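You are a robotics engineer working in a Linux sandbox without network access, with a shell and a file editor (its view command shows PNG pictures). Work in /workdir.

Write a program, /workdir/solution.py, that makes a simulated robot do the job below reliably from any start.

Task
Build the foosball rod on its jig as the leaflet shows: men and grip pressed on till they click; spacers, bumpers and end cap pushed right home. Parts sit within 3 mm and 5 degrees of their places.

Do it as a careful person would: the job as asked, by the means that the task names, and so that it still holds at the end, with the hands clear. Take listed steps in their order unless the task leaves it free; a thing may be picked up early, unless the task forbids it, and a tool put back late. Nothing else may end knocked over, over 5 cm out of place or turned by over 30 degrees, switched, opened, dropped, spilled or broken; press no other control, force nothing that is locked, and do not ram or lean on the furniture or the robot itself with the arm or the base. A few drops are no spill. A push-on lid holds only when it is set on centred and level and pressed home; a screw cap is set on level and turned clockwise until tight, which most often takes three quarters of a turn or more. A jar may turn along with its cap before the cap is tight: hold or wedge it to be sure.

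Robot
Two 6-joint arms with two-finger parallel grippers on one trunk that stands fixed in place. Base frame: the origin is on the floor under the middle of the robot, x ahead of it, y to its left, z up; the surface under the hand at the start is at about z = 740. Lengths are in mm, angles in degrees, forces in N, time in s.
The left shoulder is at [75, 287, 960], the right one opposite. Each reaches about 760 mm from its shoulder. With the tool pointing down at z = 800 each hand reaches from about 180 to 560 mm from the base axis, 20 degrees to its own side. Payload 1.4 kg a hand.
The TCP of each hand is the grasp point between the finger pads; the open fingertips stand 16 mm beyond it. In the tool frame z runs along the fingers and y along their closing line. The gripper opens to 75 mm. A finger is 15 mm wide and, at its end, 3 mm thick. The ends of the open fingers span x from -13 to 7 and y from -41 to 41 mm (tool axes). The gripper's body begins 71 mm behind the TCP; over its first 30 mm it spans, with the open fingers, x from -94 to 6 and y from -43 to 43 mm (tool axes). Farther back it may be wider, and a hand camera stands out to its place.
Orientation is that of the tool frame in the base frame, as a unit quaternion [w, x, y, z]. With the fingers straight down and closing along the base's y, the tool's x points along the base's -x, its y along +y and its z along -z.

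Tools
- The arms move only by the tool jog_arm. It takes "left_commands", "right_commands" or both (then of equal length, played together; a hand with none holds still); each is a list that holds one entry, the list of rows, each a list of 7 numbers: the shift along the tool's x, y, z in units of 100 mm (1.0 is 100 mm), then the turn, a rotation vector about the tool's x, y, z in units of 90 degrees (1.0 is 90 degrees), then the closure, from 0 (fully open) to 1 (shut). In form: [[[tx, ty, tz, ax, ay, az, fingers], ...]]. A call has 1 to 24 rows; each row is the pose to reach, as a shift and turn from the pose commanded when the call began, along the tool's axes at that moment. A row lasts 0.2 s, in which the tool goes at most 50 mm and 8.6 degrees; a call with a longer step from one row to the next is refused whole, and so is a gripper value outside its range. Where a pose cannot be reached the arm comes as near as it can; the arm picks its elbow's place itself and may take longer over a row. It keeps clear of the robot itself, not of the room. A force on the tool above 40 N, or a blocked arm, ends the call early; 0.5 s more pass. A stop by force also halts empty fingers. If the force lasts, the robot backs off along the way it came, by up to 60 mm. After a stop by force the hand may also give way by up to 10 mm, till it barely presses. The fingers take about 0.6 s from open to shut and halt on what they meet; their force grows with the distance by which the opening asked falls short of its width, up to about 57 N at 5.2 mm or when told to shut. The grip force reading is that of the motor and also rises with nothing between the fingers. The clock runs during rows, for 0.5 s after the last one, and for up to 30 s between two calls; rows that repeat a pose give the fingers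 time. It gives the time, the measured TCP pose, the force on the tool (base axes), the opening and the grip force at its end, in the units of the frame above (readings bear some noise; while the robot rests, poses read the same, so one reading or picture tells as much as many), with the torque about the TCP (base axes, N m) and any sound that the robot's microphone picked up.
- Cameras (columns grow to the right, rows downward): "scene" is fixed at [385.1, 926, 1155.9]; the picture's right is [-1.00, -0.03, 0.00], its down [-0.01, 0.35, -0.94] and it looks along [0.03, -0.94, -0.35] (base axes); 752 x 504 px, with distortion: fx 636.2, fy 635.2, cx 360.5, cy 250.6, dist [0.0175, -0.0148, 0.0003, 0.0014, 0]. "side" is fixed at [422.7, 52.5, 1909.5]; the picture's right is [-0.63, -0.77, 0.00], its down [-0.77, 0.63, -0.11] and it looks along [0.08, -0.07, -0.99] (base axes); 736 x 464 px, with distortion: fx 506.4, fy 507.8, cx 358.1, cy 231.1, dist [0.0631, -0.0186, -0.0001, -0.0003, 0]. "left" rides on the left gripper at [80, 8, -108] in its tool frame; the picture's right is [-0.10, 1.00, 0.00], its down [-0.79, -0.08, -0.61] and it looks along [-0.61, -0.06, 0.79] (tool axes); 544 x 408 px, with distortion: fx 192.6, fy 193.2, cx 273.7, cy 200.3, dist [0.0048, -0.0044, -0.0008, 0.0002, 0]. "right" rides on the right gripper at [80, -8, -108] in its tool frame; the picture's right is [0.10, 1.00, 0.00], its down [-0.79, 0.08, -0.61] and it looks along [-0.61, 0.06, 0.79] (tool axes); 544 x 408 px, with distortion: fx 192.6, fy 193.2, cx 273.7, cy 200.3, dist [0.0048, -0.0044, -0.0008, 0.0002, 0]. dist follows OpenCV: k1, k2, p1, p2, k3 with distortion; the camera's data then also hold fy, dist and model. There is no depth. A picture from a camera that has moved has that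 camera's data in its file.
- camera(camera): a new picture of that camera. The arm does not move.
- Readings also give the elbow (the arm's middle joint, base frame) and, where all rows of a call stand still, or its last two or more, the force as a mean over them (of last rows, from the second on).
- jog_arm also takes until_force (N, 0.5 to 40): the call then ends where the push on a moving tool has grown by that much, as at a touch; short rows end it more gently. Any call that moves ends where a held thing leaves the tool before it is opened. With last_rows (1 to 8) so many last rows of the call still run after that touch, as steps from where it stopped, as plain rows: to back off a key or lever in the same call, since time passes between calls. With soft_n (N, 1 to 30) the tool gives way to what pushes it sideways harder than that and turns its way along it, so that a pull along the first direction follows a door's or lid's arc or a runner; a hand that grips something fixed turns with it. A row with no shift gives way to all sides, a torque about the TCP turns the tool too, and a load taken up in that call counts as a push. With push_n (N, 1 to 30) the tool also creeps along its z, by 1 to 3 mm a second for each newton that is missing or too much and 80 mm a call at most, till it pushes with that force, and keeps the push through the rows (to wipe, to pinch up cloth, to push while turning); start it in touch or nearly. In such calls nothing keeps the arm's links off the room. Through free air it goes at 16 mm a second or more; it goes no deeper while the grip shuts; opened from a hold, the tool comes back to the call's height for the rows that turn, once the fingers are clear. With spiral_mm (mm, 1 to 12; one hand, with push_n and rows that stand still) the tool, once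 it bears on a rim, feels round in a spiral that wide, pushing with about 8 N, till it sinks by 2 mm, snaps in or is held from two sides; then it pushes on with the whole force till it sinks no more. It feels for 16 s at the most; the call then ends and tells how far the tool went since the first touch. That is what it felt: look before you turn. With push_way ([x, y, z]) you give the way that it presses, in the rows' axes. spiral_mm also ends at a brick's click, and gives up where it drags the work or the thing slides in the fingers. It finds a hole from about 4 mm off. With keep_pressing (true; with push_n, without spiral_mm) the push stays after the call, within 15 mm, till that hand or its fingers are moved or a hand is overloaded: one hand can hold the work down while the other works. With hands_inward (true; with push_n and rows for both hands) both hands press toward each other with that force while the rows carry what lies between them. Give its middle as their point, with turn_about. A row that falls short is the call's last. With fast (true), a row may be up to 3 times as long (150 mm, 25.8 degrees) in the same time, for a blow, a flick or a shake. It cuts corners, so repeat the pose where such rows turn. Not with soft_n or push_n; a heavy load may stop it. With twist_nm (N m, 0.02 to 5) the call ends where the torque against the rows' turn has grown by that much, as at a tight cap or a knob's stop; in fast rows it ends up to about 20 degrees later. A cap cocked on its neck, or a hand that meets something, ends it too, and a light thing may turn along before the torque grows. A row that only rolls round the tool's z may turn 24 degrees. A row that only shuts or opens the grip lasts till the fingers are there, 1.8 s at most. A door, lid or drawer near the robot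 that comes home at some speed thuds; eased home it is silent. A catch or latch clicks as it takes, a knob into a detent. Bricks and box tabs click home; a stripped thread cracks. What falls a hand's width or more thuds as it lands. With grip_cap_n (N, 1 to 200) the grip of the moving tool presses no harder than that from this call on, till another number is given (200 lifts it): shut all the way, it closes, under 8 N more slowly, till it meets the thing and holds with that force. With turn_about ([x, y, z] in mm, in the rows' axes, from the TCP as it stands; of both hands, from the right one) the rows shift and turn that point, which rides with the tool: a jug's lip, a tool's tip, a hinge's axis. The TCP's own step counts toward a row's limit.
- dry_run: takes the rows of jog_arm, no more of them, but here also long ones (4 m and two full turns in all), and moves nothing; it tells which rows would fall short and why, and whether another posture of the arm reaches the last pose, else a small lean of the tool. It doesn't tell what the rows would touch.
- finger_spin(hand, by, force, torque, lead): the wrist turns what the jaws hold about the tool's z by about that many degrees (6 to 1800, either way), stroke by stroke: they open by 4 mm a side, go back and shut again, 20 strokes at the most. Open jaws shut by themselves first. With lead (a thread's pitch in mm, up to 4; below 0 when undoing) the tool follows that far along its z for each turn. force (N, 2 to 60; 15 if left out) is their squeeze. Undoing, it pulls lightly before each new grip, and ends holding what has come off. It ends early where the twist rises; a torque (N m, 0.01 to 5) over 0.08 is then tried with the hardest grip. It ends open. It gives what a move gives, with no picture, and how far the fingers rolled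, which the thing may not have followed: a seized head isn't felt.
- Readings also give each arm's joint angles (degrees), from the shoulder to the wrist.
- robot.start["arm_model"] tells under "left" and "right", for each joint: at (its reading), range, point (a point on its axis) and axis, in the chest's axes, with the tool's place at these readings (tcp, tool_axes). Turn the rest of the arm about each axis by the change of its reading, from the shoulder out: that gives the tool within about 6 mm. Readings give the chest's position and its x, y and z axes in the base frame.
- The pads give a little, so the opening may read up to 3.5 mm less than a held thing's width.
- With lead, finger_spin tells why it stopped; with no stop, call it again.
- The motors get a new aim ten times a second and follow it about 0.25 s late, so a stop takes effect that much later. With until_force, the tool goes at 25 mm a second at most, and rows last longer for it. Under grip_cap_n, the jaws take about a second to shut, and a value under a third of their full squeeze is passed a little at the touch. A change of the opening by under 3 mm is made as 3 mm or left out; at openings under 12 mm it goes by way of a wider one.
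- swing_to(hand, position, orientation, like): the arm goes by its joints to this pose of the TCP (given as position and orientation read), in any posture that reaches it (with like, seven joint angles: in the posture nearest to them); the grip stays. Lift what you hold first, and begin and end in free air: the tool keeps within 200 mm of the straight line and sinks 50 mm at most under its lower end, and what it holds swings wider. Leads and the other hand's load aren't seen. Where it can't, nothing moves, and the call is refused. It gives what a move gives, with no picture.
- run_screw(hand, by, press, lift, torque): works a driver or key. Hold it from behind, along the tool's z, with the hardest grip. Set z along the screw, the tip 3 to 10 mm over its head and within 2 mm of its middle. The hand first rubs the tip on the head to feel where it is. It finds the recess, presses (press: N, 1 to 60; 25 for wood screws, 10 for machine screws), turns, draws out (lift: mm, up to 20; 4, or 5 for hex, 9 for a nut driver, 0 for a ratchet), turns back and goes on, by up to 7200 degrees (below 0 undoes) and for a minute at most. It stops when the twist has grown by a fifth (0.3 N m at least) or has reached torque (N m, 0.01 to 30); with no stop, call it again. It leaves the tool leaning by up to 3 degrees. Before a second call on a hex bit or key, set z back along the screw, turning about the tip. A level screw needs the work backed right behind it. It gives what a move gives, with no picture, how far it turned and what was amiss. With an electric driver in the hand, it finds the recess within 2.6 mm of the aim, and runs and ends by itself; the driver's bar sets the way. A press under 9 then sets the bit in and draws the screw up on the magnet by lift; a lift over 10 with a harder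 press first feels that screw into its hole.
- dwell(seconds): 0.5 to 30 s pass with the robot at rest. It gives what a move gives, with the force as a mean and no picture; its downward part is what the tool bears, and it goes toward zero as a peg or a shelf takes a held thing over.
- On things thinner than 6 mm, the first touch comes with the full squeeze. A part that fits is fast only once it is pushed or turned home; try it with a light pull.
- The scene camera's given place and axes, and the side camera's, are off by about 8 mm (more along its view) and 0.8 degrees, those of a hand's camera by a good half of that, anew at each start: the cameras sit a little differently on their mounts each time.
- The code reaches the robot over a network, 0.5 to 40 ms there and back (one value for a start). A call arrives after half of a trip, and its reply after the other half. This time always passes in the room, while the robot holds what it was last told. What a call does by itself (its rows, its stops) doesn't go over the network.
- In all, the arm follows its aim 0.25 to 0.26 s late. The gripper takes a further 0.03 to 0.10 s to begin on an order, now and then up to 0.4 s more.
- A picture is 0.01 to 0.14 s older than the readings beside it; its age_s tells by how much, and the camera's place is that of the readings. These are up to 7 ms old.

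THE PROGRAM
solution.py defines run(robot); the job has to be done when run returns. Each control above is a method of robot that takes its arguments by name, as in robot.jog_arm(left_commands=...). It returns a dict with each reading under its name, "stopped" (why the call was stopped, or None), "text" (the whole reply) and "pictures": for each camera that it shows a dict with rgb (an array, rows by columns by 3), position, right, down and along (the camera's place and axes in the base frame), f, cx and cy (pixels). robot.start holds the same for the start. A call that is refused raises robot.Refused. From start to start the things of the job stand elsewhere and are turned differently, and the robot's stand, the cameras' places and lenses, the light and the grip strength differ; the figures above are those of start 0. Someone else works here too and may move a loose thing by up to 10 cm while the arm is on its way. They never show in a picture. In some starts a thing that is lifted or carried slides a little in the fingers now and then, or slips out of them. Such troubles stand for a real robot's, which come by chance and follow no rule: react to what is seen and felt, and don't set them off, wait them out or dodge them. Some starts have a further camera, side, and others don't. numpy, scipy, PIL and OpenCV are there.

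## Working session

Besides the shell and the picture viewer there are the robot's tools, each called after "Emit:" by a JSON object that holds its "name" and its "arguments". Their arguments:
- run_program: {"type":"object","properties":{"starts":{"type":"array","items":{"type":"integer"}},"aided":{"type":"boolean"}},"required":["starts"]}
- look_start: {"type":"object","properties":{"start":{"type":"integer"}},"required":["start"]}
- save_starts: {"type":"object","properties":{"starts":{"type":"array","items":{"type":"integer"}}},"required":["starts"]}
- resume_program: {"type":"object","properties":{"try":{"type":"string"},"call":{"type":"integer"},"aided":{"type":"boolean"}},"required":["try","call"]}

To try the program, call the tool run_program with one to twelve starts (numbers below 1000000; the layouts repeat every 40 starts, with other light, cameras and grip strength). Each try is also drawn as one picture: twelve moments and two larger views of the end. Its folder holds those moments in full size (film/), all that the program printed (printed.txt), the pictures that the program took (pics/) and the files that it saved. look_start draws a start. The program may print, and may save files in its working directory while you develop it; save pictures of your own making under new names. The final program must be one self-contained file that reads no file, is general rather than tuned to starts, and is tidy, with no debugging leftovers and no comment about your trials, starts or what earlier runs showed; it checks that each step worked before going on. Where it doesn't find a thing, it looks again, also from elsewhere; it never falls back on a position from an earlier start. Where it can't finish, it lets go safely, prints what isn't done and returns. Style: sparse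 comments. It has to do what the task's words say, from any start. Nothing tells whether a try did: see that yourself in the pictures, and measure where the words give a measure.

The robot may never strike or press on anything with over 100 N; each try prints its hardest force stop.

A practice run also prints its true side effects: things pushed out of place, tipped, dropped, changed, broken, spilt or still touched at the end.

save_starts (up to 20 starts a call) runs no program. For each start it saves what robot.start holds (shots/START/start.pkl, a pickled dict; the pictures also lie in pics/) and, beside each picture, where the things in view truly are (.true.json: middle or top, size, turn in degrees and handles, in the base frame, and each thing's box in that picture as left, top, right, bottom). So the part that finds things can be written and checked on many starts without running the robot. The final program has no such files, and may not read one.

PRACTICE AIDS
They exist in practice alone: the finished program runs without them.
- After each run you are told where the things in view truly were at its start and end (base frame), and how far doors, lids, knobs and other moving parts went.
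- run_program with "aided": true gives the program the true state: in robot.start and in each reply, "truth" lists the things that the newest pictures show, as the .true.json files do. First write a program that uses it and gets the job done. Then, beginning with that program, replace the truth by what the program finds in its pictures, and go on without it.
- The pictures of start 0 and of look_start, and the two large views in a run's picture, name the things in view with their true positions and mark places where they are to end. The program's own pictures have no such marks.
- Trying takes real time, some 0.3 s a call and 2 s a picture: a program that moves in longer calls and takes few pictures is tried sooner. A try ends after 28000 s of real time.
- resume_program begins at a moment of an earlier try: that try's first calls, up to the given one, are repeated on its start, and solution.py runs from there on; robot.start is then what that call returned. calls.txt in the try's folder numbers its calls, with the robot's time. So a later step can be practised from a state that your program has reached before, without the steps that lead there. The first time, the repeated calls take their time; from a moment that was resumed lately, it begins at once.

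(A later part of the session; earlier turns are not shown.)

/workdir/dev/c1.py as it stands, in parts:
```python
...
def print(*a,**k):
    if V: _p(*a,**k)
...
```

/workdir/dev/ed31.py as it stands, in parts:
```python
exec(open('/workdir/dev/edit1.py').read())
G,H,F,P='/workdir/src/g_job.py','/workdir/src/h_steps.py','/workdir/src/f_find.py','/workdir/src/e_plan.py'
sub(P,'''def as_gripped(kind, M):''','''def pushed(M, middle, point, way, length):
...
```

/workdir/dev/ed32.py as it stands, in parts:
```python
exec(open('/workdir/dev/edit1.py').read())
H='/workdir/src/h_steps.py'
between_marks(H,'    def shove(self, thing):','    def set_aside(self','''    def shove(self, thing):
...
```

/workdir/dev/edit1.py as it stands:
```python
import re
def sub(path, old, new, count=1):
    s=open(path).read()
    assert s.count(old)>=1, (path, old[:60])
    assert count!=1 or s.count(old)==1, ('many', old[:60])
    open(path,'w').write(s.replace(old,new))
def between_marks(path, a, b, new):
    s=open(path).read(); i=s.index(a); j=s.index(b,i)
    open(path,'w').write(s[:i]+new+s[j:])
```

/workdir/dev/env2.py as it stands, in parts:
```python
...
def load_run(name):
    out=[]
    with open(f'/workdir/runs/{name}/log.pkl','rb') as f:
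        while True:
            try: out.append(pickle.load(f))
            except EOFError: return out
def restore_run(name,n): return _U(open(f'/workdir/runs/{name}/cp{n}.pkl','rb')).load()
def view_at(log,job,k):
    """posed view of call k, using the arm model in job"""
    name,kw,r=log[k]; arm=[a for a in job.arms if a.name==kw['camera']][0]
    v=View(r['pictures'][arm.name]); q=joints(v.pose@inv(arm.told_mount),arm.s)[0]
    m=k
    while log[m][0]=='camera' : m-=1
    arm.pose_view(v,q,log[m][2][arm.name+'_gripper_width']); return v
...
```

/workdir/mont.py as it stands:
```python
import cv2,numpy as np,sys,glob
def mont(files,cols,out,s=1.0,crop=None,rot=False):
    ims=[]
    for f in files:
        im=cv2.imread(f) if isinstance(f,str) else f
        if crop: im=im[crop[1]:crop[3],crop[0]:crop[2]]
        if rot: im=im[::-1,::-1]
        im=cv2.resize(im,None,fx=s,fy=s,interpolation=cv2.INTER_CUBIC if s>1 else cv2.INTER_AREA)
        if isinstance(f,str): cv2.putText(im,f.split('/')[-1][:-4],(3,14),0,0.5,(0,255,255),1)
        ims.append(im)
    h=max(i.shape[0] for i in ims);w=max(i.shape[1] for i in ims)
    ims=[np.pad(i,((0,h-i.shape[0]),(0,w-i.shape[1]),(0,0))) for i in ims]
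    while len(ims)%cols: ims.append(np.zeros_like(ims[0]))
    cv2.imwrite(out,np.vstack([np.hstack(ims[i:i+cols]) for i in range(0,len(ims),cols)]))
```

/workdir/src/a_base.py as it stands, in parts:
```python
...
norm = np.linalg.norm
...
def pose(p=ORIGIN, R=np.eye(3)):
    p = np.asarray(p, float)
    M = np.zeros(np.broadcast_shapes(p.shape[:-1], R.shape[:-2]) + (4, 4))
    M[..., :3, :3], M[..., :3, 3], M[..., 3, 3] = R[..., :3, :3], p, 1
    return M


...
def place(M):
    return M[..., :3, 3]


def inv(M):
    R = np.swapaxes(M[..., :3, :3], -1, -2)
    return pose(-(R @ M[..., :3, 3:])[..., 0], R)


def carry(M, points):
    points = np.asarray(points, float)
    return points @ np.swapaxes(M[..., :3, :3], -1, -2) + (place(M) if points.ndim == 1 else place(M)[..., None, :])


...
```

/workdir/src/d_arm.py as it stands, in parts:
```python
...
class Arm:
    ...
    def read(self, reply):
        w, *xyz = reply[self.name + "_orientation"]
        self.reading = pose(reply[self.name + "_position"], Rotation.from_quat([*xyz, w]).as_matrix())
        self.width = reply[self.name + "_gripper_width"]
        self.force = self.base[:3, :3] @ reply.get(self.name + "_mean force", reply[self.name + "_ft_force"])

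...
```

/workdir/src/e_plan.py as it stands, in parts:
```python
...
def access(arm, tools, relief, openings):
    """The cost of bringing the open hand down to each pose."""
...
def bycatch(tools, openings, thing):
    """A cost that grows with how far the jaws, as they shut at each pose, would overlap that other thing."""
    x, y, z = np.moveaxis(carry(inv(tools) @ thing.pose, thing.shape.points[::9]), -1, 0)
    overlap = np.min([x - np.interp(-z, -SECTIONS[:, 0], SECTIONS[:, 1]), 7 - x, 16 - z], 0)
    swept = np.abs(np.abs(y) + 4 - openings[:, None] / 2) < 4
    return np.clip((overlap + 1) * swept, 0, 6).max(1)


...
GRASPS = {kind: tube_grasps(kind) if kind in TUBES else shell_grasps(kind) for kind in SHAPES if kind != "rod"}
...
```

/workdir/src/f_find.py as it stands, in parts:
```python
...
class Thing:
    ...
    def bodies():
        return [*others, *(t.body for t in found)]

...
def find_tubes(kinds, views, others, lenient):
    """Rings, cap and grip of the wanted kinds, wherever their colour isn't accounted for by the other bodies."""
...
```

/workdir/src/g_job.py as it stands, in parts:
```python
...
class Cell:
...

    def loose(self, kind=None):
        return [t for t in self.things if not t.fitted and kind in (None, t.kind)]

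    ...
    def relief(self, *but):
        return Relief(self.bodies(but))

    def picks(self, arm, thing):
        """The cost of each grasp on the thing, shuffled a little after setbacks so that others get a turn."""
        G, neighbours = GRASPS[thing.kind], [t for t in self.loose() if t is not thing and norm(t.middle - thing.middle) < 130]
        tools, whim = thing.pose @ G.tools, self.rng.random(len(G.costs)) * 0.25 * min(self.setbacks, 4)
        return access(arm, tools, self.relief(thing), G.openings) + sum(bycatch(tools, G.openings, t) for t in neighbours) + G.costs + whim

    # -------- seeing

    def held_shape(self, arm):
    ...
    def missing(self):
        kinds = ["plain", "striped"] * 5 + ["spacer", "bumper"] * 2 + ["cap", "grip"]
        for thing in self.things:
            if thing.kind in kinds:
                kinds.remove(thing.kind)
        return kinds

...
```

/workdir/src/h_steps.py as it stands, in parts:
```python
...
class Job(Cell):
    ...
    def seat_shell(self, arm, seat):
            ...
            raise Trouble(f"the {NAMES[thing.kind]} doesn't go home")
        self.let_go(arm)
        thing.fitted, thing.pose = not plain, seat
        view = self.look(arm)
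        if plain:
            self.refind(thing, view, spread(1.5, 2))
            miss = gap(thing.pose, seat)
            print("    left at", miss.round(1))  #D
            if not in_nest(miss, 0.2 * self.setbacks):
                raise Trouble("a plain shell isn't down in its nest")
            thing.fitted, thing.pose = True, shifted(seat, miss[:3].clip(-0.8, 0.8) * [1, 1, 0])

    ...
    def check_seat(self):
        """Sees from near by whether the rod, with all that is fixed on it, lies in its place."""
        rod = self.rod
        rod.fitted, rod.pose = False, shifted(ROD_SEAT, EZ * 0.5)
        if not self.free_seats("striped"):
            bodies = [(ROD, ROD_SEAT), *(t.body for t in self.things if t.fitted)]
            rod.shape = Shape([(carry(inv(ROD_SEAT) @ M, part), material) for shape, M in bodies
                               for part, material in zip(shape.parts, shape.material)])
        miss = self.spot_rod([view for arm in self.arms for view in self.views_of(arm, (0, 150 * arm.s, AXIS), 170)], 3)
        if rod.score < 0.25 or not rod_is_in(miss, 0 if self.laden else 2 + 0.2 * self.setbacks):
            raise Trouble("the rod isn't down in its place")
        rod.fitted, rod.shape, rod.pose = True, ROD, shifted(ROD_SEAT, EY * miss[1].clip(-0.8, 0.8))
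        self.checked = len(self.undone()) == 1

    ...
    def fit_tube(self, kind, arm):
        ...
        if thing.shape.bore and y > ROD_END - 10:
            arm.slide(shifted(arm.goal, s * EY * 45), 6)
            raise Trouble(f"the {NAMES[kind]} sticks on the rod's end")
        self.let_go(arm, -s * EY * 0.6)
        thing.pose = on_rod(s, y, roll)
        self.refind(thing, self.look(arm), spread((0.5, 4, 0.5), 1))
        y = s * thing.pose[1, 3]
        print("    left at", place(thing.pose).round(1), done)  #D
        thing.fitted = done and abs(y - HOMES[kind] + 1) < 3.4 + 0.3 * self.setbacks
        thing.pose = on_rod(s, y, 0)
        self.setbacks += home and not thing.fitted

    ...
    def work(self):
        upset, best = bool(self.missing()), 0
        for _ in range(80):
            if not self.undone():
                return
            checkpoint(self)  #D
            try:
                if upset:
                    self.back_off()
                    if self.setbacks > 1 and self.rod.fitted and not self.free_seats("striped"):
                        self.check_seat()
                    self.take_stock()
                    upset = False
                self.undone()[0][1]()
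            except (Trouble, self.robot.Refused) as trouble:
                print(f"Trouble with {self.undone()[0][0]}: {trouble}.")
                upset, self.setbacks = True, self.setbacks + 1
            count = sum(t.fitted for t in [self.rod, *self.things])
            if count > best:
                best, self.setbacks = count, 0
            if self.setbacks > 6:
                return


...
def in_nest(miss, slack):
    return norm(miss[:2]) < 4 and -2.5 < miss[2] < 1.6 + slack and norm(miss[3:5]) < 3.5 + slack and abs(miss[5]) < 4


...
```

```bash
cd /workdir; cat src/a_base.py src/c_shapes.py src/d_arm.py
```

```text
"""Builds the foosball rod on its jig with two soft arms, guided by edge fits of known shapes."""
import functools
import itertools

import cv2
import numpy as np
from scipy import ndimage
from scipy.linalg import block_diag
from scipy.optimize import linear_sum_assignment
from scipy.spatial import ConvexHull
from scipy.spatial.transform import Rotation

EX, EY, EZ = np.eye(3)
ORIGIN = np.zeros(3)
SIDE = {"left": 1, "right": -1}
norm = np.linalg.norm


class Trouble(Exception):
    """A step did not go as it should."""


# ---------------------------------------------------------------- poses (mm, degrees; also in stacks)

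def turn(vector):
    vector = np.radians(np.asarray(vector, float))
    return Rotation.from_rotvec(vector.reshape(-1, 3)).as_matrix().reshape(vector.shape + (3,))


def rotvec(R):
    return np.degrees(Rotation.from_matrix(R[..., :3, :3].reshape(-1, 3, 3)).as_rotvec()).reshape(R.shape[:-2] + (3,))


def pose(p=ORIGIN, R=np.eye(3)):
    p = np.asarray(p, float)
    M = np.zeros(np.broadcast_shapes(p.shape[:-1], R.shape[:-2]) + (4, 4))
    M[..., :3, :3], M[..., :3, 3], M[..., 3, 3] = R[..., :3, :3], p, 1
    return M


def spin(axis, angle):
    return pose(R=turn(np.multiply.outer(angle, axis)))


def rx(angle):
    return spin(EX, angle)


def ry(angle):
    return spin(EY, angle)


def rz(angle):
    return spin(EZ, angle)


def place(M):
    return M[..., :3, 3]


def inv(M):
    R = np.swapaxes(M[..., :3, :3], -1, -2)
    return pose(-(R @ M[..., :3, 3:])[..., 0], R)


def carry(M, points):
    points = np.asarray(points, float)
    return points @ np.swapaxes(M[..., :3, :3], -1, -2) + (place(M) if points.ndim == 1 else place(M)[..., None, :])


def shifted(M, d):
    return pose(place(M) + d, M)


def twist(x, centre):
    """The motion that shifts by x[:3] and turns by x[3:] about centre."""
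    R = turn(x[..., 3:6])
    return pose(centre + x[..., :3] - R @ centre, R)


def gap(A, B):
    """Shift and turn, in world axes, that take pose B to pose A."""
    return np.concatenate([place(A) - place(B), rotvec(A @ inv(B))], -1)


def nudged(M, x):
    x = np.asarray(x, float)
    return pose(place(M) + x[..., :3], turn(x[..., 3:]) @ M[..., :3, :3])


def unit(v):
    return v / np.maximum(norm(v, axis=-1, keepdims=True), 1e-9)


def angle(x, y):
    return np.degrees(np.arctan2(y, x))


def wrap(a):
    return (a + 180) % 360 - 180


def cos(a):
    return np.cos(np.radians(a))


def sin(a):
    return np.sin(np.radians(a))


def spread(shift, tilt, axes=np.eye(3)):
    """Covariance of a twist from its standard deviations along the given axes."""
    A = np.kron(np.eye(2), axes[:3, :3])
    return A @ np.diag(np.r_[np.broadcast_to(shift, 3), np.broadcast_to(tilt, 3)] ** 2) @ A.T


def grid(*axes):
    return np.array(list(itertools.product(*axes)), float)


DOWN = ry(180)

# ---------------------------------------------------------------- arm kinematics

LIMITS = np.array([[-140, 140], [-80, 112], [20, 170], [-86, 86], [6, 174], [-116, 116]])


def links(q, s):
    """Frames of the six joints and of the tool, in the base frame; s is 1 for the left arm, -1 for the right."""
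    q = np.moveaxis(q, -1, 0)
    steps = (pose([60, 300 * s, 960], rz(-s * q[0])), pose([20, 0, 0], ry(q[1])), pose([0, 0, 264], ry(q[2] - 90)),
             pose([245, 0, 60], ry(q[3])), pose([74, 0, 0], rz(s * (q[4] - 90))), pose([35.3, 0, 0], rx(-s * q[5])),
             pose([131, 0, -44], ry(90)))
    return list(itertools.accumulate(steps, np.matmul))


def joint_axes(frames, s):
    return np.stack([F[..., :3, :3] @ a for F, a in zip(frames, (-s * EZ, EY, EY, EY, s * EZ, -s * EX))], -2)


def off_trunk(q, s):
    """The mm by which the wrist, the gripper and its camera stay clear of the beam that bears the arms."""
    frames = links(q, s)
    centres = [place(frames[3]), place(frames[4]), carry(frames[-1], [-37, 0, -60]), carry(frames[-1], [80, 0, -110])]
    x, _, z = np.moveaxis(np.stack(centres, -2), -1, 0)
    return (np.hypot(np.maximum(x - 169, 0), np.maximum(np.abs(z - 819) - 32, 0)) - [52, 37, 77, 26]).min(-1)


def joints(M, s):
    """Joint angles, elbow up, for a tool pose, and the mm of reach to spare."""
    wx, wy, wz = np.moveaxis(carry(M, [-44, 0, -166.3]) - [60, 300 * s, 960], -1, 0)
    yaw = angle(wx, wy)
    R = rz(-yaw) @ M
    pitch, swing = angle(R[..., 0, 2], -R[..., 2, 2]), np.degrees(np.arcsin(np.clip(R[..., 1, 2], -1, 1)))
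    x, z = np.hypot(wx, wy) - 20 - 74 * cos(pitch), wz + 74 * sin(pitch)
    d, fore = np.hypot(x, z), np.hypot(245, 60)
    bend = np.degrees(np.arccos(np.clip((d * d - 264 ** 2 - fore ** 2) / (2 * 264 * fore), -1, 1)))
    shoulder = angle(z, x) - angle(264 + fore * cos(bend), fore * sin(bend))
    elbow = bend + angle(245, 60)
    R = rz(-swing) @ ry(-pitch) @ R
    return np.stack([-s * yaw, shoulder, elbow, wrap(pitch - shoulder - elbow + 90), 90 + s * swing,
                     -s * angle(R[..., 1, 1], R[..., 2, 1])], -1), 264 + fore - d


# ---------------------------------------------------------------- the things, in the jig's frame
# Its origin is on the table under the middle nest; x points to the men's heads and y along the rod.

TABLE_EDGE = -246
NESTS = np.arange(-240.0, 241, 120)
AXIS = 47.4
ROD_END = 465.0
ROD_REST = pose([84, 0, 30])
ENDS = {"left": "cap", "right": "grip"}
HOMES = {"spacer": 260, "bumper": 275, "cap": 456, "grip": 441.5}
CRADLES = {"spacer": (-185, 365, 28.6), "bumper": (-185, 420, 29), "cap": (-121, 395, 28.2), "grip": (-121, 395, 30.6)}


def jig_shape():
    parts = [box(-85.1, 49.1, -279.8, 279.8, 0, 11.1), box(74.3, 93.7, -288, 288, 0, 4)]
    screws = [(x, y, 11.4) for x in (-70.4, 34.4) for y in (-180, 180)]
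    for y in NESTS:
        nest = [box(-21.2, 19.1, -14.9, 14.9, 11, 33.4), box(-72, -60.3, -10.9, 10.9, 11, 40.2),
                box(-24.1, -21.2, -19, 19, 11, 36.5), box(19.1, 21.9, -19, 19, 11, 36.5)]
        nest += [box(*x, s * 16.2, s * 19, 11, 36.5) for x in ((-21.2, -12.7), (12.1, 19.1)) for s in (-1, 1)]
        parts += [p + [0, y, 0] for p in nest]
    for s in (-1, 1):
        parts.append(box(-197.3, -110.6, s * 350.3, s * 439.8, 0, 3.3))
        screws += [(-155.4, s * y, 3.6) for y in (365, 425)]
        for t in (-1, 1):
            parts += [box(84 + t * 7.7, 84 + t * 19.4, s * 288, s * 312, 0, 30.4),
                      box(-185 + t * 8, -185 + t * 10.5, s * 356.5, s * 373.5, 3.3, 17.6),
                      box(-185 + t * 8, -185 + t * 10.5, s * 406.3, s * 433.7, 3.3, 17.6),
                      box(-121 + t * 7, -121 + t * 9.5, 379, 411, 3.3, 17.6) if s > 0 else
                      box(-121 + t * 7.5, -121 + t * 10, -438.5, -351, 3.3, 16.3)]
    return Shape([(p, WOOD) for p in parts], [(circle(3.3, 0, 12) + at, EZ, STEEL) for at in screws])


def rod_shape():
    parts = [(carry(rx(-90), cylinder(7.95, y, y + 155)), STEEL) for y in np.arange(-ROD_END, ROD_END, 155)]
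    pin = np.r_[cylinder(2, -10.5, 10.5, 12), cylinder(0.8, -12.5, 12.5, 12)]
    return Shape(parts + [(pin + [0, y, 0], BLACK) for y in NESTS])


def shell_shape(striped):
    """Half a man, lying as it is fitted, with its origin where the rod's axis will pass."""
    arc = [(8.27 * cos(a), -8.27 * sin(a)) for a in (0, 30, 60, 90)]
    sections = []
    for s, end in ((-1, -20.05), (1, 18.2)):
        sections.append([(end, 0), (s * 8.27, 0), (s * 8.27, -14), (end, -14)])
        sections += [[(s * x0, z0), (s * x1, z1), (s * x1, -14), (s * x0, -14)] for (x0, z0), (x1, z1) in zip(arc, arc[1:])]
    parts = [np.array([(x, y, z) for x, z in section for y in (-15.07, 15.07)]) for section in sections]
    head = np.vstack([circle(cos(e), -sin(e), 20) for e in (0, 22, 45, 67)] + [-EZ])
    parts += [np.r_[grid([-20.05], (-11.8, 11.8), (-8.8, 0)), grid([-55.6], (-7.4, 7.4), (-5.5, 0))],
              box(-75.8, -55.6, -10.8, 10.8, -6.3, 0), box(18.2, 24, -5.1, 5.1, -4.6, 0), head * [10.7, 10.7, 8.5] + [29.9, 0, 0]]
    marks = [(circle(2.5, -8, 12), EZ, BLACK), (circle(2.5, -14, 12)[::-1], -EZ, BLACK)]
    if striped:
        marks += [(grid(x, (-13.9, 13.9), [-14])[[0, 1, 3, 2]], -EZ, WHITE) for x in ((-15.2, -7.6), (6.75, 14.4))]
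    M = rx(180 * striped)
    return Shape([(carry(M, p), RED) for p in parts], [(carry(M, p), carry(M, n), m) for p, n, m in marks])


def tube_shape(radius, half, material, bore=0, back=0.0, front=0.0, squash=1.0):
    """A ring or sleeve with its mouth toward z, chamfered at the back and the front and squashed along its y."""
    outer = np.array([circle(radius - back, -half), circle(radius, back - half), circle(radius, half - front), circle(radius - front, half)])
    inner = cylinder(bore, -half, half).reshape(2, 24, 3)
    parts = [np.r_[outer[:, np.arange(k, k + 3) % 24].reshape(-1, 3), inner[:, [k, (k + 2) % 24]].reshape(-1, 3)]
             for k in range(0, 24, 2)] if bore else [outer.reshape(-1, 3)]
    shape = Shape([(p * [1, squash, 1], material) for p in parts])
    shape.radius, shape.half, shape.bore = radius, half, bore
    return shape


JIG, ROD = jig_shape(), rod_shape()
TUBES = {"spacer": (13.5, 5, WHITE, 8.5), "bumper": (13.6, 10, BLACK, 8.3, 1.2, 1.2),
         "cap": (12.4, 13, BLACK, 0, 2.2), "grip": (16.1, 57, BLACK, 0, 3.5)}
SHAPES = {"rod": ROD, "plain": shell_shape(False), "striped": shell_shape(True), **{k: tube_shape(*v) for k, v in TUBES.items()}}
FOOT, HEAD = -75.8, 40.6
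MIDDLES = {"plain": np.array([-17.6, 0, -7]), "striped": np.array([-17.6, 0, 7])}

# Sections of a finger in the tool's frame: z, x of its back edge, thickness.
SECTIONS = np.array([[16, -6.2, 1.7], [-13, -27.2, 7], [-48, -48, 21.6]])


def finger_shape(s):
    cuts = [np.array([(7, 0.2, z), (x, 0.2, z), (7, t, z), (x, t if z > 0 else t / 2, z)]) * [1, s, 1] for z, x, t in SECTIONS]
    return Shape([(np.r_[a, b], FINGER) for a, b in zip(cuts, cuts[1:])])


FINGERS = {s: finger_shape(s) for s in (-1, 1)}
SLIDER = Shape([(box(-70, 7, -14, 14, -75, -48), FINGER)])
PALM = Shape([(box(-94, 7, -43, 43, -101, -65), FINGER)])


def hand_bodies(M, width):
    """The two fingers, then the rest of the gripper."""
    return ([(FINGERS[s], M @ pose([0, s * width / 2, 0])) for s in (-1, 1)]
            + [(SLIDER, M @ pose([0, s * (width / 2 + 13.5), 0])) for s in (-1, 1)] + [(PALM, M)])


# ---------------------------------------------------------------- one arm

# Base shift and tilt, joint offsets, joint sag, tool error, and the error that is left at this posture.
ARM_ERRORS = np.r_[25, 25, 15, 0.7, 0.7, 1.5, 1, 1, 1, 3, 3, 3, 0, 0.2, 0.3, 0.6, 0.3, 0.3,
                   1.2, 1.2, 1.2, 0.5, 0.5, 0.5, 0.9, 0.9, 0.9, 0.15, 0.15, 0.15]
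STIFFNESS = np.array([80, 80, 80, 10, 10, 10])  # N m a radian
LAG = np.array([0.1, 0.38, 0.06, 0.06, 0.2, 0.1])  # degrees that friction holds each joint back


def between(A, B, count):
    """Poses on the straight way from A to B, without A."""
    return nudged(A, np.outer(np.arange(1, count + 1) / count, gap(B, A)))


class Arm:
    """Moves a hand in the jig's frame, through a model of its readings' errors that pictures keep up to date."""

    def __init__(self, robot, name):
        self.robot, self.name, self.s = robot, name, SIDE[name]
        self.base, self.errors, self.cov = np.eye(4), np.zeros(30), np.diag(ARM_ERRORS ** 2)
        self.read(robot.start)
        self.aim, self.seen_at = self.reading, self.q
        self.opening, self.span, self.load = self.width, 0.0, 0.0
        self.held = self.source = self.taken = self.in_hand = None
        self.stay()
        self.told_mount = inv(self.reading) @ View(robot.start["pictures"][name]).pose
        self.mount, self.mount_cov = self.told_mount, spread(4, 0.45)

    def read(self, reply):
        w, *xyz = reply[self.name + "_orientation"]
        self.reading = pose(reply[self.name + "_position"], Rotation.from_quat([*xyz, w]).as_matrix())
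        self.width = reply[self.name + "_gripper_width"]
        self.force = self.base[:3, :3] @ reply.get(self.name + "_mean force", reply[self.name + "_ft_force"])

    @property
    def q(self):
        return joints(self.reading, self.s)[0]

    @property
    def tool(self):
        return self.model(self.q, self.errors)

    @property
    def outward(self):
        """The level direction from the shoulder to the hand."""
        return unit((place(self.goal) - carry(self.base, [60, 300 * self.s, 960])) * [1, 1, 0])

    def sag(self, q):
        """The lever of the hand's weight about each joint."""
        frames = links(q, self.s)
        levers = carry(frames[-1], [-40, 0, -90])[..., None, :] - np.stack([place(F) for F in frames[:6]], -2)
        return (np.cross(EZ, levers) * joint_axes(frames, self.s)).sum(-1) / 150

    def ends(self, x):
        return self.base @ twist(x[..., :6], np.array([60, 300 * self.s, 960])), twist(x[..., 18:24], ORIGIN)

    def model(self, q, x):
        base, tip = self.ends(x)
        return nudged(base @ links(q + x[..., 6:12] + x[..., 12:18] * self.sag(q), self.s)[-1] @ tip, x[..., 24:])

    def solve(self, M):
        """The joint readings at which the tool is truly at M, and the reach to spare."""
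        base, tip = self.ends(self.errors)
        q, spare = joints(inv(base) @ nudged(M, -self.errors[24:]) @ inv(tip), self.s)
        q = q - self.errors[6:12]
        return q - self.errors[12:18] * self.sag(q), spare

    def strain(self, M):
        """A cost that grows near the arm's limits and the robot's trunk, and is infinite beyond them."""
        q, spare = self.solve(M)
        room = np.minimum(np.minimum(q - LIMITS[:, 0], LIMITS[:, 1] - q).min(-1), off_trunk(q, self.s) / 3)
        return np.where((room > 0) & (spare > 6), 8 / (spare + 1e-3) + 1 / (room + 1), np.inf)

    # -------- sight

    def view(self):
        view = View(self.robot.camera(camera=self.name)["pictures"][self.name])
        self.reading = view.pose @ inv(self.told_mount)
        return view

    def find_fingers(self, view, width):
        view.pose, bodies = self.mount, hand_bodies(np.eye(4), width)
        fit = Fit([view], bodies[:2], ORIGIN, self.mount_cov, bodies[2:])
        if fit.score > 0.35:
            self.mount, self.mount_cov = inv(fit.move) @ self.mount, fit.cov + spread(0.3, 0.05)

    def pose_view(self, view, q, width):
        tool = self.model(q, self.errors)
        view.pose, view.hand = tool @ self.mount, hand_bodies(tool, width)
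        return tool

    def locate(self, view, q, width, landmarks, others):
        """Corrects the model by how the landmarks lie in a picture taken at the joint readings q."""
        keep = np.r_[np.ones(24), np.full(6, 0.9 * np.exp(-norm(q - self.seen_at) / 25))]
        self.errors, self.seen_at = self.errors * keep, q
        self.cov = self.cov * np.outer(keep, keep) + np.diag(ARM_ERRORS ** 2 * (1 - keep ** 2))
        tool = self.pose_view(view, q, width)
        H = gap(tool, self.model(q, self.errors + np.eye(30) * 0.01)).T / 0.01
        S = H @ self.cov @ H.T
        fit = Fit([view], landmarks, place(tool), S * 1.5, riders=others)
        if fit.score > 0.3:
            gain = self.cov @ H.T @ np.linalg.inv(S)
            for _ in range(3):
                self.errors = self.errors + gain @ gap(self.model(q, self.errors), inv(fit.move) @ tool)
            self.cov = self.cov - gain @ (S - fit.cov / 1.5) @ gain.T
            self.pose_view(view, q, width)
        return fit

    # -------- motion

    def give(self, q, force):
        """How far beyond q the soft joints have to be sent for the tool to press with that force."""
        frames = links(q, self.s)
        point = place(self.in_hand) if self.held and self.held.kind != "rod" else ORIGIN
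        levers = carry(frames[-1], point)[..., None, :] - np.stack([place(F) for F in frames[:6]], -2)
        force = np.asarray(force, float) @ self.base[:3, :3]
        return np.degrees((np.cross(levers, force[..., None, :]) * joint_axes(frames, self.s)).sum(-1) / 1000 / STIFFNESS)

    def strength(self, M, way):
        """The force that way with which the tool can press at M before the arm counts as blocked."""
        return 16.3 / np.abs(self.give(self.solve(M)[0], way)).max(-1)

    def orders(self, poses, force=ORIGIN):
        """The joint angles to ask for on the way through the poses."""
        q = np.clip(self.solve(np.array(poses))[0], *(LIMITS + [-1, 1]).T)
        leads = []
        for step in np.diff(np.r_[[self.asked], q], axis=0):
            self.heading = np.clip(self.heading + step / 0.15, -1, 1)
            leads.append(self.heading * LAG)
        self.goal, self.asked = poses[-1], q[-1]
        return q + leads + self.give(q, force + EZ * self.load) + self.trim

    def inch(self, shifts, point=ORIGIN):
        """Changes of the joint angles that shift a point of the tool a little without the shoulder, which sticks most."""
        tip, q = pose(point), self.q
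        J = gap(self.model(q + np.eye(6) * 0.01, self.errors) @ tip, self.tool @ tip).T * [[100], [100], [100], [120], [120], [120]]
        return shifts @ np.linalg.solve(J.T @ J + np.diag([0.1, 900, 0.1, 0.1, 0.1, 0.1]), J[:3].T).T

    def way(self, M, step=12):
        """Poses on the straight way from where the hand was last sent to M."""
        d = gap(M, self.goal)
        return [*between(self.goal, M, int(max(norm(d[:3]) / step, norm(d[3:]) / 6)) + 1), M]

    def follow(self, poses, force=ORIGIN, wobble=0, **options):
        return play({self: self.orders(poses, force) + wobble}, **options)

    def slide(self, M, step=12, force=ORIGIN):
        return self.follow(self.way(M, step), force)

    def grip(self, opening, force=200):
        return grip([self], opening, force)

    def shut(self, force):
        """Shuts the jaws, waits till they rest and notes the span of what they hold."""
        for _ in range(5):
            self.span = self.width
            self.grip(0, force)
            if abs(self.width - self.span) < 0.5:
                break

    def stay(self):
        """Takes the place where the hand is as the one where it should be."""
        self.goal, self.asked, self.heading, self.trim = self.tool, self.q, np.zeros(6), np.zeros(6)


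def play(tracks, **options):
    """Plays joint angles, as many for each arm, as rows. Returns the last reply."""
    arms = list(tracks)
    rows, last = [], np.array([arm.aim for arm in arms])
    for aims in np.stack([links(np.array(tracks[arm]), arm.s)[-1] for arm in arms], 1):
        step = gap(aims, last)
        count = int(max(norm(step[:, :3], axis=1).max() / 47, norm(step[:, 3:], axis=1).max() / 8.3)) + 1
        rows += [nudged(last, step * (k + 1) / count) for k in range(count)]
        last = aims
    for i in range(0, len(rows), 24):
        commands = {}
        for k, arm in enumerate(arms):
            steps = inv(arm.aim) @ np.array(rows[i:i + 24])[:, k]
            closure = np.full(len(steps), np.clip(1 - arm.opening / 75, 0, 1))
            commands[arm.name + "_commands"] = [np.c_[place(steps) / 100, rotvec(steps) / 90, closure].tolist()]
        reply = arms[0].robot.jog_arm(**commands, **options)
        for arm, aim in zip(arms, rows[i:i + 24][-1]):
            arm.read(reply)
            arm.aim = aim
            if reply["stopped"] or "robot's body" in reply["text"] and norm(place(arm.reading) - place(aim)) > 20:
                arm.aim = arm.reading
                arm.stay()
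        if reply["stopped"]:
            print("  STOP", reply["stopped"][:150])  #D
            break
    return reply


def grip(arms, opening, force=200):
    for arm in arms:
        arm.opening = opening
    return play({arm: [joints(arm.aim, arm.s)[0]] for arm in arms}, grip_cap_n=force)


def move(goals, step=12, force=ORIGIN):
    """Takes the hands straight to their goals, in step with each other."""
    count = max(len(arm.way(M, step)) for arm, M in goals.items()) - 1
    return play({arm: arm.orders([*between(arm.goal, M, count), M], force) for arm, M in goals.items()})


def settle(goals, within, tries=4, point=ORIGIN):
    """Edges the hands on till that point of each is within so many mm, along each axis, of where its goal has it."""
    if max(norm(gap(M, arm.goal) * [1, 1, 1, 3, 3, 3]) for arm, M in goals.items()) > 5:
        move(goals, 6)
    for arm, M in goals.items():
        q = arm.solve(M)[0]
        arm.goal, arm.asked, arm.trim = M, q, arm.trim + arm.asked - q
    for k in range(tries + 1):
        misses = np.array([carry(M, point) - carry(arm.tool, point) for arm, M in goals.items()])
        if k == tries or norm(misses / within, axis=1).max() < 1:
            break
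        for arm, miss in zip(goals, misses):
            arm.trim = np.clip(arm.trim + arm.inch(np.clip(miss, -5, 5) * (0.8 if k == 0 else 0.6), point), -5, 5)
        play({arm: arm.orders([M]) for arm, M in goals.items()})
    print("    settle", k, misses.round(1).tolist())  #D
    if np.abs(misses).max() > 14:
        raise Trouble("the hand doesn't get where it should")
```

```bash
cd /workdir; cat dev/x11.py; grep -n "checkpoint 495" -A14 runs/034_start145/log.txt | cut -c1-220
```

```text
def experiment(robot):
    robot = robot._r
    arms = [Arm(robot, n) for n in SIDE]
    rng = np.random.default_rng(int(abs(robot.start['left_position'][0]) * 10))
    out = []
    for arm, other in (arms, arms[::-1]):
        other.follow(between(other.goal, pose([270, 390 * other.s, 960], DOWN), 10))
        arm.follow(between(arm.goal, pose([400, 250 * arm.s, 900], DOWN), 10))
        q0 = joints(arm.aim, arm.s)[0]
        q = rng.uniform(*LIMITS.T, (400000, 6))
        M = links(q, arm.s)[-1]
        p = place(M)
        w = carry(M, [-44, 0, -166.3])
        ok = (p[:, 0] > 270) & (p[:, 0] < 520) & (p[:, 1] * arm.s > -260) & (p[:, 1] * arm.s < 620) & (p[:, 2] > 745) & (p[:, 2] < 950) & (M[:, 2, 2] < -0.2)
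        ok &= (np.abs(joints(M, arm.s)[0] - q).max(1) < 0.1) & (w[:, 0] < 330)
        for qq in q[ok][:350]:
            path = links(q0 + np.outer(np.arange(1, 13) / 12, qq - q0), arm.s)[-1]
            steps = inv(arm.aim) @ path
            try:
                r = robot.dry_run(**{arm.name + "_commands": [np.c_[place(steps) / 100, rotvec(steps) / 90, np.zeros(12)].tolist()]})
                out.append((arm.s, q0, qq, r['text']))
            except robot.Refused as e:
                out.append((arm.s, q0, qq, 'REFUSED ' + str(e)))
        _pk.dump(out, open('dry.pkl', 'wb'))
540:== checkpoint 495 t=689.8 cpu=62
541-spacer at [-156. -413.    8.] [ 0. -0. -1.] right grasp 404 cost 1.1
542-    travel [-1.6 -0.3 -0.6  0.4  0.1 -0. ]
543-    [pic 497]    travel [-0.8  0.9 -0.   0.2  0.  -0.2]
544-    [pic 499]    look right 0.45 900 [ 0.  -0.2  2.3 -0.2  0.2 -0.1] sd [0.57 0.27 0.23]
545-    refind 0.00 7 [0. 0. 0. 0. 0. 0.]
546-    [pic 501]    look right 0.45 818 [-0.5  0.2  1.2 -0.2  0.1  0.2] sd [0.49 0.26 0.14]
547-    refind 0.00 0 [0. 0. 0. 0. 0. 0.]
548-    settle 1 [[0.1, -0.3, 0.9]]
549-    settle 0 [[0.6, 0.8, 1.2]]
550-    gripped 25.9 0 [ 0.  -0.6 -1.7  0.5 -0.2 -0.3]
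551-    [pic 507]    in hand 0 0.11 110 [-0.1 -0.  -0.5  0.  -0.2 -0. ] 0.11 0.11 0.11 0.12 0.15
552-    look right 0.46 900 [-0.4 -0.1  0.1 -0.   0.1  0. ] sd [0.41 0.23 0.15]
553-    travel [ 0.7  1.4 -1.2 -0.1 -0.1 -0.1]
554-    [pic 510]    in hand 0 0.70 110 [ 0.   0.1 -0.7 -0.1 -0.6  0.1] 0.70 0.70 0.70 0.71 0.71
```

```bash
cd /workdir; cat > dev/t40.py <<'EOF'
exec(open('/workdir/dev/env2.py').read())
for name,cp,kind,side,k0 in (('034_start145',495,'spacer',1,404),):
    job=restore_run(name,cp); arm=job.arms[side]; G=GRASPS[kind]
    thing=min(job.loose(kind),key=lambda t:norm(place(t.pose)-[-100,400*arm.s,0]))
    print(thing.pose)
    for t in job.loose():
        if t is not thing and norm(t.middle-thing.middle)<130:
            print(t.kind,place(t.pose),t.pose[:3,2])
            tools=thing.pose@G.tools
            b=bycatch(tools,G.openings,t)
            print(b[k0],G.openings[k0])
            P=carry(inv(tools[k0])@t.pose,t.shape.points[::9]); print(P.min(0),P.max(0))
    acc=access(arm,tools,job.relief(thing),G.openings)+G.costs
    ok=np.flatnonzero(np.isfinite(acc)&G.final)
    p=job.picks(arm,thing)
    for k in ok[np.argsort(p[ok])][:10]: print(k,G.openings[k],acc[k].round(1),p[k].round(1))
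    p2=p; ok=np.flatnonzero(np.isfinite(acc))
    for k in ok[np.argsort(p[ok])][:6]: print('any',k,G.final[k],G.openings[k],acc[k].round(1),p[k].round(1))
EOF
OMP_NUM_THREADS=1 python3 dev/t40.py; ls runs/034_start145/pics | sed -n 1,400p | grep -E "^(49|50)" 
```

```text
[[  -0.75    0.66    0.   -156.49]
 [   0.66    0.75   -0.   -413.02]
 [  -0.      0.     -1.      8.3 ]
 [   0.      0.      0.      1.  ]]
grip [-121.1  -394.68   30.6 ] [ 0.  1. -0.]
-0.0 41
[-58.42 -52.04   5.77] [-9.17 64.9  66.06]
bumper [-184.61 -419.57   29.  ] [ 0.02  1.   -0.  ]
6.0 41
[-12.6  -10.5  -38.47] [16.87 16.53 -8.07]
404 41 1.5 7.5
501 41 1.8 7.8
405 41 2.0 8.0
693 41 2.2 8.2
597 41 2.2 8.2
500 41 2.6 8.6
789 41 2.6 8.6
428 34 2.8 8.8
692 41 3.0 9.0
524 34 3.1 9.1
any 404 True 41 1.5 7.5
any 501 True 41 1.8 7.8
any 405 True 41 2.0 8.0
any 693 True 41 2.2 8.2
any 597 True 41 2.2 8.2
any 500 True 41 2.6 8.6
490_left.json
490_left.png
496_left.json
496_left.png
498_left.json
498_left.png
500_left.json
500_left.png
506_left.json
506_left.png
508_left.json
508_left.png
```

```bash
cd /workdir; cat > dev/ed33.py <<'EOF'
exec(open('/workdir/dev/edit1.py').read())
sub('src/g_job.py','''        G, neighbours = GRASPS[thing.kind], [t for t in self.loose() if t is not thing and norm(t.middle - thing.middle) < 130]
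        tools, whim = thing.pose @ G.tools, self.rng.random(len(G.costs)) * 0.25 * min(self.setbacks, 4)
        return access(arm, tools, self.relief(thing), G.openings) + sum(bycatch(tools, G.openings, t) for t in neighbours) + G.costs + whim
''','''        G, neighbours = GRASPS[thing.kind], [t for t in self.loose() if t is not thing and norm(t.middle - thing.middle) < 130]
        tools, whim = thing.pose @ G.tools, self.rng.random(len(G.costs)) * 0.25 * min(self.setbacks, 4)
        cost = access(arm, tools, self.relief(thing), G.openings) + G.costs + whim
        caught = sum((bycatch(tools, G.openings, t) for t in neighbours), 0 * whim)
        return cost + caught - caught[np.isfinite(cost)].min(initial=6)
''')
sub('src/g_job.py','''    def loose(self, kind=None):''','''    @property
    def leeway(self):
        """Grows with setbacks, so that a picture that is read a little wrongly doesn't hold up the job for good."""
        return min(self.setbacks, 6)

    def loose(self, kind=None):''')
sub('src/h_steps.py','in_nest(miss, 0.2 * self.setbacks)','in_nest(miss, 0.2 * self.leeway)')
sub('src/h_steps.py','2 + 0.2 * self.setbacks','2 + 0.2 * self.leeway')
sub('src/h_steps.py','3.4 + 0.3 * self.setbacks','3.4 + 0.3 * self.leeway')
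sub('src/h_steps.py','if self.setbacks > 6:','if self.setbacks > 9:')
EOF
python3 dev/ed33.py; OMP_NUM_THREADS=1 python3 dev/t40.py | tail -8; grep -n "checkpoint 504" -A75 runs/034_start129/log.txt | cut -c1-200
```

```text
692 41 3.0 3.0
524 34 3.1 3.1
any 404 True 41 1.5 1.5
any 501 True 41 1.8 1.8
any 405 True 41 2.0 2.0
any 693 True 41 2.2 2.2
any 597 True 41 2.2 2.2
any 500 True 41 2.6 2.6
567:== checkpoint 504 t=722.7 cpu=62
568-    travel [-1.2  0.8 -1.   0.3  0.   0.1]
569-    [pic 512]    look left 0.53 900 [ 0.8  0.7  0.2  0.2 -0.   0.1] sd [0.39 0.47 0.39]
570-    travel [ 0.4  0.5  0.7 -0.1 -0.2 -0.1]
571-    [pic 514]    look left 0.57 900 [-0.2 -0.4 -0.2  0.   0.1  0. ] sd [0.4  0.36 0.49]
572-    travel [-0.6 -0.2 -1.   0.2  0.1  0.2]
573-    [pic 516]    look left 0.59 900 [-0.3 -0.  -0.6 -0.   0.   0. ] sd [0.43 0.35 0.63]
574-    travel [-0.3 -0.  -0.3 -0.3  0.  -0.1]
575-    [pic 518]    look right 0.59 900 [ 0.1  0.2 -0.2 -0.1 -0.   0.1] sd [0.39 0.44 0.33]
576-    travel [ 0.1  0.6  0.9  0.1 -0.  -0.2]
577-    [pic 520]    look right 0.60 900 [ 0.2 -0.2  0.2  0.   0.   0.1] sd [0.43 0.35 0.48]
578-    travel [ 0.6 -2.  -0.3  0.   0.  -0.1]
579-    [pic 522]    look right 0.61 900 [-0.2 -0.2  0.6  0.1 -0.   0. ] sd [0.44 0.36 0.63]
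580-    travel [-0.1 -0.7 -1.5 -0.   0.4 -0.1]
581-    [pic 524]    look left 0.48 900 [ 0.1 -0.8 -0.2  0.   0.1  0.1] sd [0.21 0.14 0.19]
582-    travel [ 0.2 -0.2  1.2 -0.1 -0.2  0.1]
583-    [pic 526]    look left 0.48 900 [ 0.1  1.7 -0.4 -0.1  0.1  0. ] sd [0.43 0.35 0.34]
584-   threaded bumper 1 262.0 -0.52 fit 0.07 1.7
585-    travel [ 1.5  1.4 -0.2 -0.1  0.   0.1]
586-    [pic 528]    look right 0.56 900 [ 0.   1.2  0.3 -0.1  0.2  0.1] sd [0.22 0.14 0.19]
587-    travel [-0.4 -0.5  1.1  0.  -0.1 -0.2]
588-    [pic 530]    look right 0.56 885 [-0.3 -0.2 -0.  -0.   0.1 -0. ] sd [0.45 0.33 0.26]
589-   threaded bumper -1 262.0 -0.53 fit 0.09 0.2
590-   tube [ 12. 472.  44.] bumper [ 20. 463.  37.] [0.51 0.01 0.86] area 134 fit 0.38 149
591-   tube [ 36. 476.  26.] bumper [ 35. 468.  23.] [-0.64  0.03 -0.76] area 148 fit 0.41 122
592-    travel [ 0.4 -0.6 -1.  -0.  -0.  -0.1]
593-    [pic 532]    look left 0.49 606 [-0.7  1.7 -0.7 -0.1 -0.1  0.1] sd [0.54 0.3  0.4 ]
594-    travel [ 0.2  0.2  0.5  0.  -0.2 -0.2]
595-    [pic 534]    look left 0.34 222 [ 1.4 -1.2 -0.4  0.  -0.1 -0. ] sd [0.42 0.38 0.42]
596-   tube [  8. 472.  44.] bumper [ 15. 465.  38.] [ 0.64 -0.01  0.77] area 156 fit 0.27 157
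597-missing []
598-shove bumper at [ 15. 465.  38.] [ -1. 465.   0.] [1. 0. 0.] 25 left [30. -3.  0. -0. -0. 15.] 4.3
599-    travel [ 1.8  1.3  4.6 -0.2 -0.9 -0.3]
600-    [pic 536]    look left 0.53 329 [-0.   2.5 -0.4 -0.2  0.   0.1] sd [0.78 0.47 0.42]
601-    settle 3 [[1.4, 0.4, 3.0]]
602-    travel [-2.5 -1.3 -0.2  0.1  0.4  0. ]
603-    [pic 544]    look left 0.53 900 [0.1 0.1 0.3 0.2 0.  0. ] sd [0.38 0.48 0.38]
604-    travel [-0.4 -0.8 -0.1 -0.2 -0.2  0. ]
605-    [pic 546]    look left 0.57 900 [-0.2 -0.  -0.4  0.1  0.   0.1] sd [0.4  0.36 0.49]
606-    travel [ 0.6  0.4 -0.1 -0.   0.4  0.1]
607-    [pic 548]    look left 0.60 900 [-0.3  0.  -0.3  0.   0.  -0. ] sd [0.43 0.35 0.63]
608-    travel [-1.3  1.3 -0.1 -0.1 -0.4  0.1]
609-    [pic 550]    look right 0.60 900 [ 0.2 -0.2 -0.2 -0.   0.   0. ] sd [0.39 0.44 0.33]
610-    travel [-1.   1.2 -0.7 -0.  -0.1 -0.2]
611-    [pic 552]    look right 0.60 900 [ 0.1 -0.6  0.2  0.1 -0.  -0. ] sd [0.43 0.35 0.47]
612-    travel [ 2.2 -0.7  0.2 -0.1  0.3 -0. ]
613-    [pic 554]    look right 0.62 900 [-0.2  0.6  0.3  0.1  0.   0.1] sd [0.44 0.36 0.62]
614-    travel [-0.6  0.3 -1.5  0.   0.2 -0. ]
615-    [pic 556]    look left 0.50 900 [ 0.5 -1.  -0.1  0.   0.1 -0. ] sd [0.2  0.14 0.19]
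616-    travel [ 1.3 -0.4  3.7  0.1 -0.4  0.3]
617-    [pic 558]    look left 0.47 900 [ 0.1  1.7 -0.3 -0.1  0.1  0. ] sd [0.42 0.34 0.34]
618-   threaded bumper 1 262.0 -0.45 fit 0.25 -5.1
619-    travel [-2.   0.6 -1.3  0.1  0.3  0.4]
620-    [pic 560]    look right 0.55 900 [ 0.   1.3  0.2 -0.   0.1  0.1] sd [0.23 0.14 0.19]
621-    travel [-0.5 -0.4  0.9  0.3 -0.1 -0.2]
622-    [pic 562]    look right 0.57 887 [-0.4 -0.1 -0.3 -0.   0.1 -0.1] sd [0.45 0.32 0.26]
623-   threaded bumper -1 262.0 -0.53 fit 0.08 0.2
624-   tube [  8. 472.  44.] bumper [ 18. 466.  38.] [0.55 0.   0.84] area 119 fit 0.38 167
625-   tube [ 36. 476.  26.] bumper [ 39. 468.  21.] [ 0.58 -0.03  0.81] area 141 fit 0.41 117
626-    travel [-0.  -1.2 -1.1 -0.2  0.  -0.1]
627-    [pic 564]    look left 0.51 747 [-0.1  1.2 -1.  -0.1  0.1  0.1] sd [0.5  0.37 0.41]
628-    travel [-0.3 -0.7 -1.6 -0.   0.3  0. ]
629-    [pic 566]    look left 0.46 316 [ 1.7 -1.3 -1.2 -0.   0.  -0. ] sd [0.55 0.33 0.46]
630-   tube [  4. 472.  44.] bumper [ 12. 466.  40.] [0.53 0.09 0.84] area 153 fit 0.24 156
631-missing []
632-== checkpoint 566 t=813.4 cpu=71
633-shove bumper at [ 12. 466.  40.] [ -2. 458.   0.] [0.9 0.5 0. ] 25 left [ 33.  23.  -2.  -2. -12. -15.] 2.6
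634-    travel [-0.1 -0.1 -1.  -0.   0.1 -0. ]
635-    [pic 568]    look left 0.58 282 [0.  0.2 1.5 0.1 0.1 0.1] sd [0.2  0.24 0.22]
636-    settle 0 [[-1.1, -0.5, -0.2]]
637-    travel [ 0.1  0.4 -0.7  0.2  0.1 -0.2]
638-    [pic 573]    look left 0.53 900 [ 0.2 -0.   0.3  0.1  0.   0. ] sd [0.38 0.48 0.39]
639-    travel [ 0.3  0.6 -0.5  0.1 -0.6  0.3]
640-    [pic 575]    look left 0.57 900 [-0.2  0.1 -0.3  0.1  0.1  0.1] sd [0.39 0.36 0.49]
641-    travel [-1.1 -0.5 -0.3 -0.2 -0.2  0.1]
642-    [pic 577]    look left 0.59 900 [-0.3  0.  -0.4  0.   0.   0. ] sd [0.42 0.35 0.63]
```

```bash
cd /workdir; cat > dev/t41.py <<'EOF'
exec(open('/workdir/dev/env2.py').read())
name='034_start129'; log=load_run(name); job=restore_run(name,566)
job.things=[t for t in job.things if not (t.kind=='bumper' and t.pose[1,3]>400 and t.pose[0,3]>-50)]
print(job.missing())
for ks in ((512,514,516,518,520,522),(512,514,516,518,520,522,532,534),(544,546,548,550,552,554),(544,546,548,550,552,554,564,566)):
    views=[view_at(log,job,k) for k in ks]
    t0=time.time()
    for t in find_tubes(job.missing(),views,job.bodies(),False): print(' ->',t.kind,place(t.pose),t.pose[:3,2],time.time()-t0)
EOF
OMP_NUM_THREADS=1 python3 dev/t41.py; python3 dev/pic.py 2 0,0,544,408 034_start129:516,034_start129:532,034_start129:534,034_start129:526 2>&1 | tail -2; cat dev/pic.py
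```

```text
['bumper']
   tube [ 52. 476.  12.] bumper [ 47. 471.  16.] [-0.5  -0.   -0.87] area 153 fit 0.45 95
 -> bumper [ 47.02 470.86  15.46] [-0.5  -0.   -0.87] 0.42908501625061035
   tube [ 56. 476.  12.] bumper [ 49. 474.  15.] [-0.73 -0.34 -0.6 ] area 241 fit 0.50 145
 -> bumper [ 49.33 474.08  16.88] [-0.73 -0.34 -0.6 ] 0.4400455951690674
   tube [ 52. 476.  12.] bumper [ 47. 471.  17.] [-0.53 -0.04 -0.84] area 145 fit 0.51 131
 -> bumper [ 47.19 470.87  15.73] [-0.53 -0.04 -0.84] 0.4167191982269287
   tube [ 52. 476.  12.] bumper [ 52. 474.  13.] [ 0.03  1.   -0.06] area 217 fit 0.57 159
 -> bumper [ 51.7  473.97  13.6 ] [ 0.03  1.   -0.  ] 0.45479679107666016
    ^^^^^^^
ValueError: too many values to unpack (expected 2)
# usage: pic.py scale x0,y0,x1,y1 run:pic[,pic..] ...
exec(open('/workdir/dev/env2.py').read())
s=float(sys.argv[1]); x0,y0,x1,y1=map(int,sys.argv[2].split(',')); ims=[]
for a in sys.argv[3:]:
    name,ks=a.split(':'); log=load_run(name)
    first=open(f'/workdir/runs/{name}/log.txt').readline()
    off=int(first.split()[2]) if first.startswith('== checkpoint') else 0
    for k in map(int,ks.split(',')):
        while log[k-off][0]!='camera': k+=1
        _,kw,r=log[k-off]; im=r['pictures'][kw['camera']]['rgb'][y0:y1,x0:x1,::-1].astype(float)
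        im=cv2.resize((255*(im/255)**0.7).astype(np.uint8),None,fx=s,fy=s,interpolation=cv2.INTER_CUBIC)
        cv2.putText(im,f'{name[9:]}:{k}',(3,14),0,0.5,(0,255,255),1); ims.append(im)
mont(ims,max(1,min(len(ims),int(1620//ims[0].shape[1]))),'/workdir/v/a.png')
```

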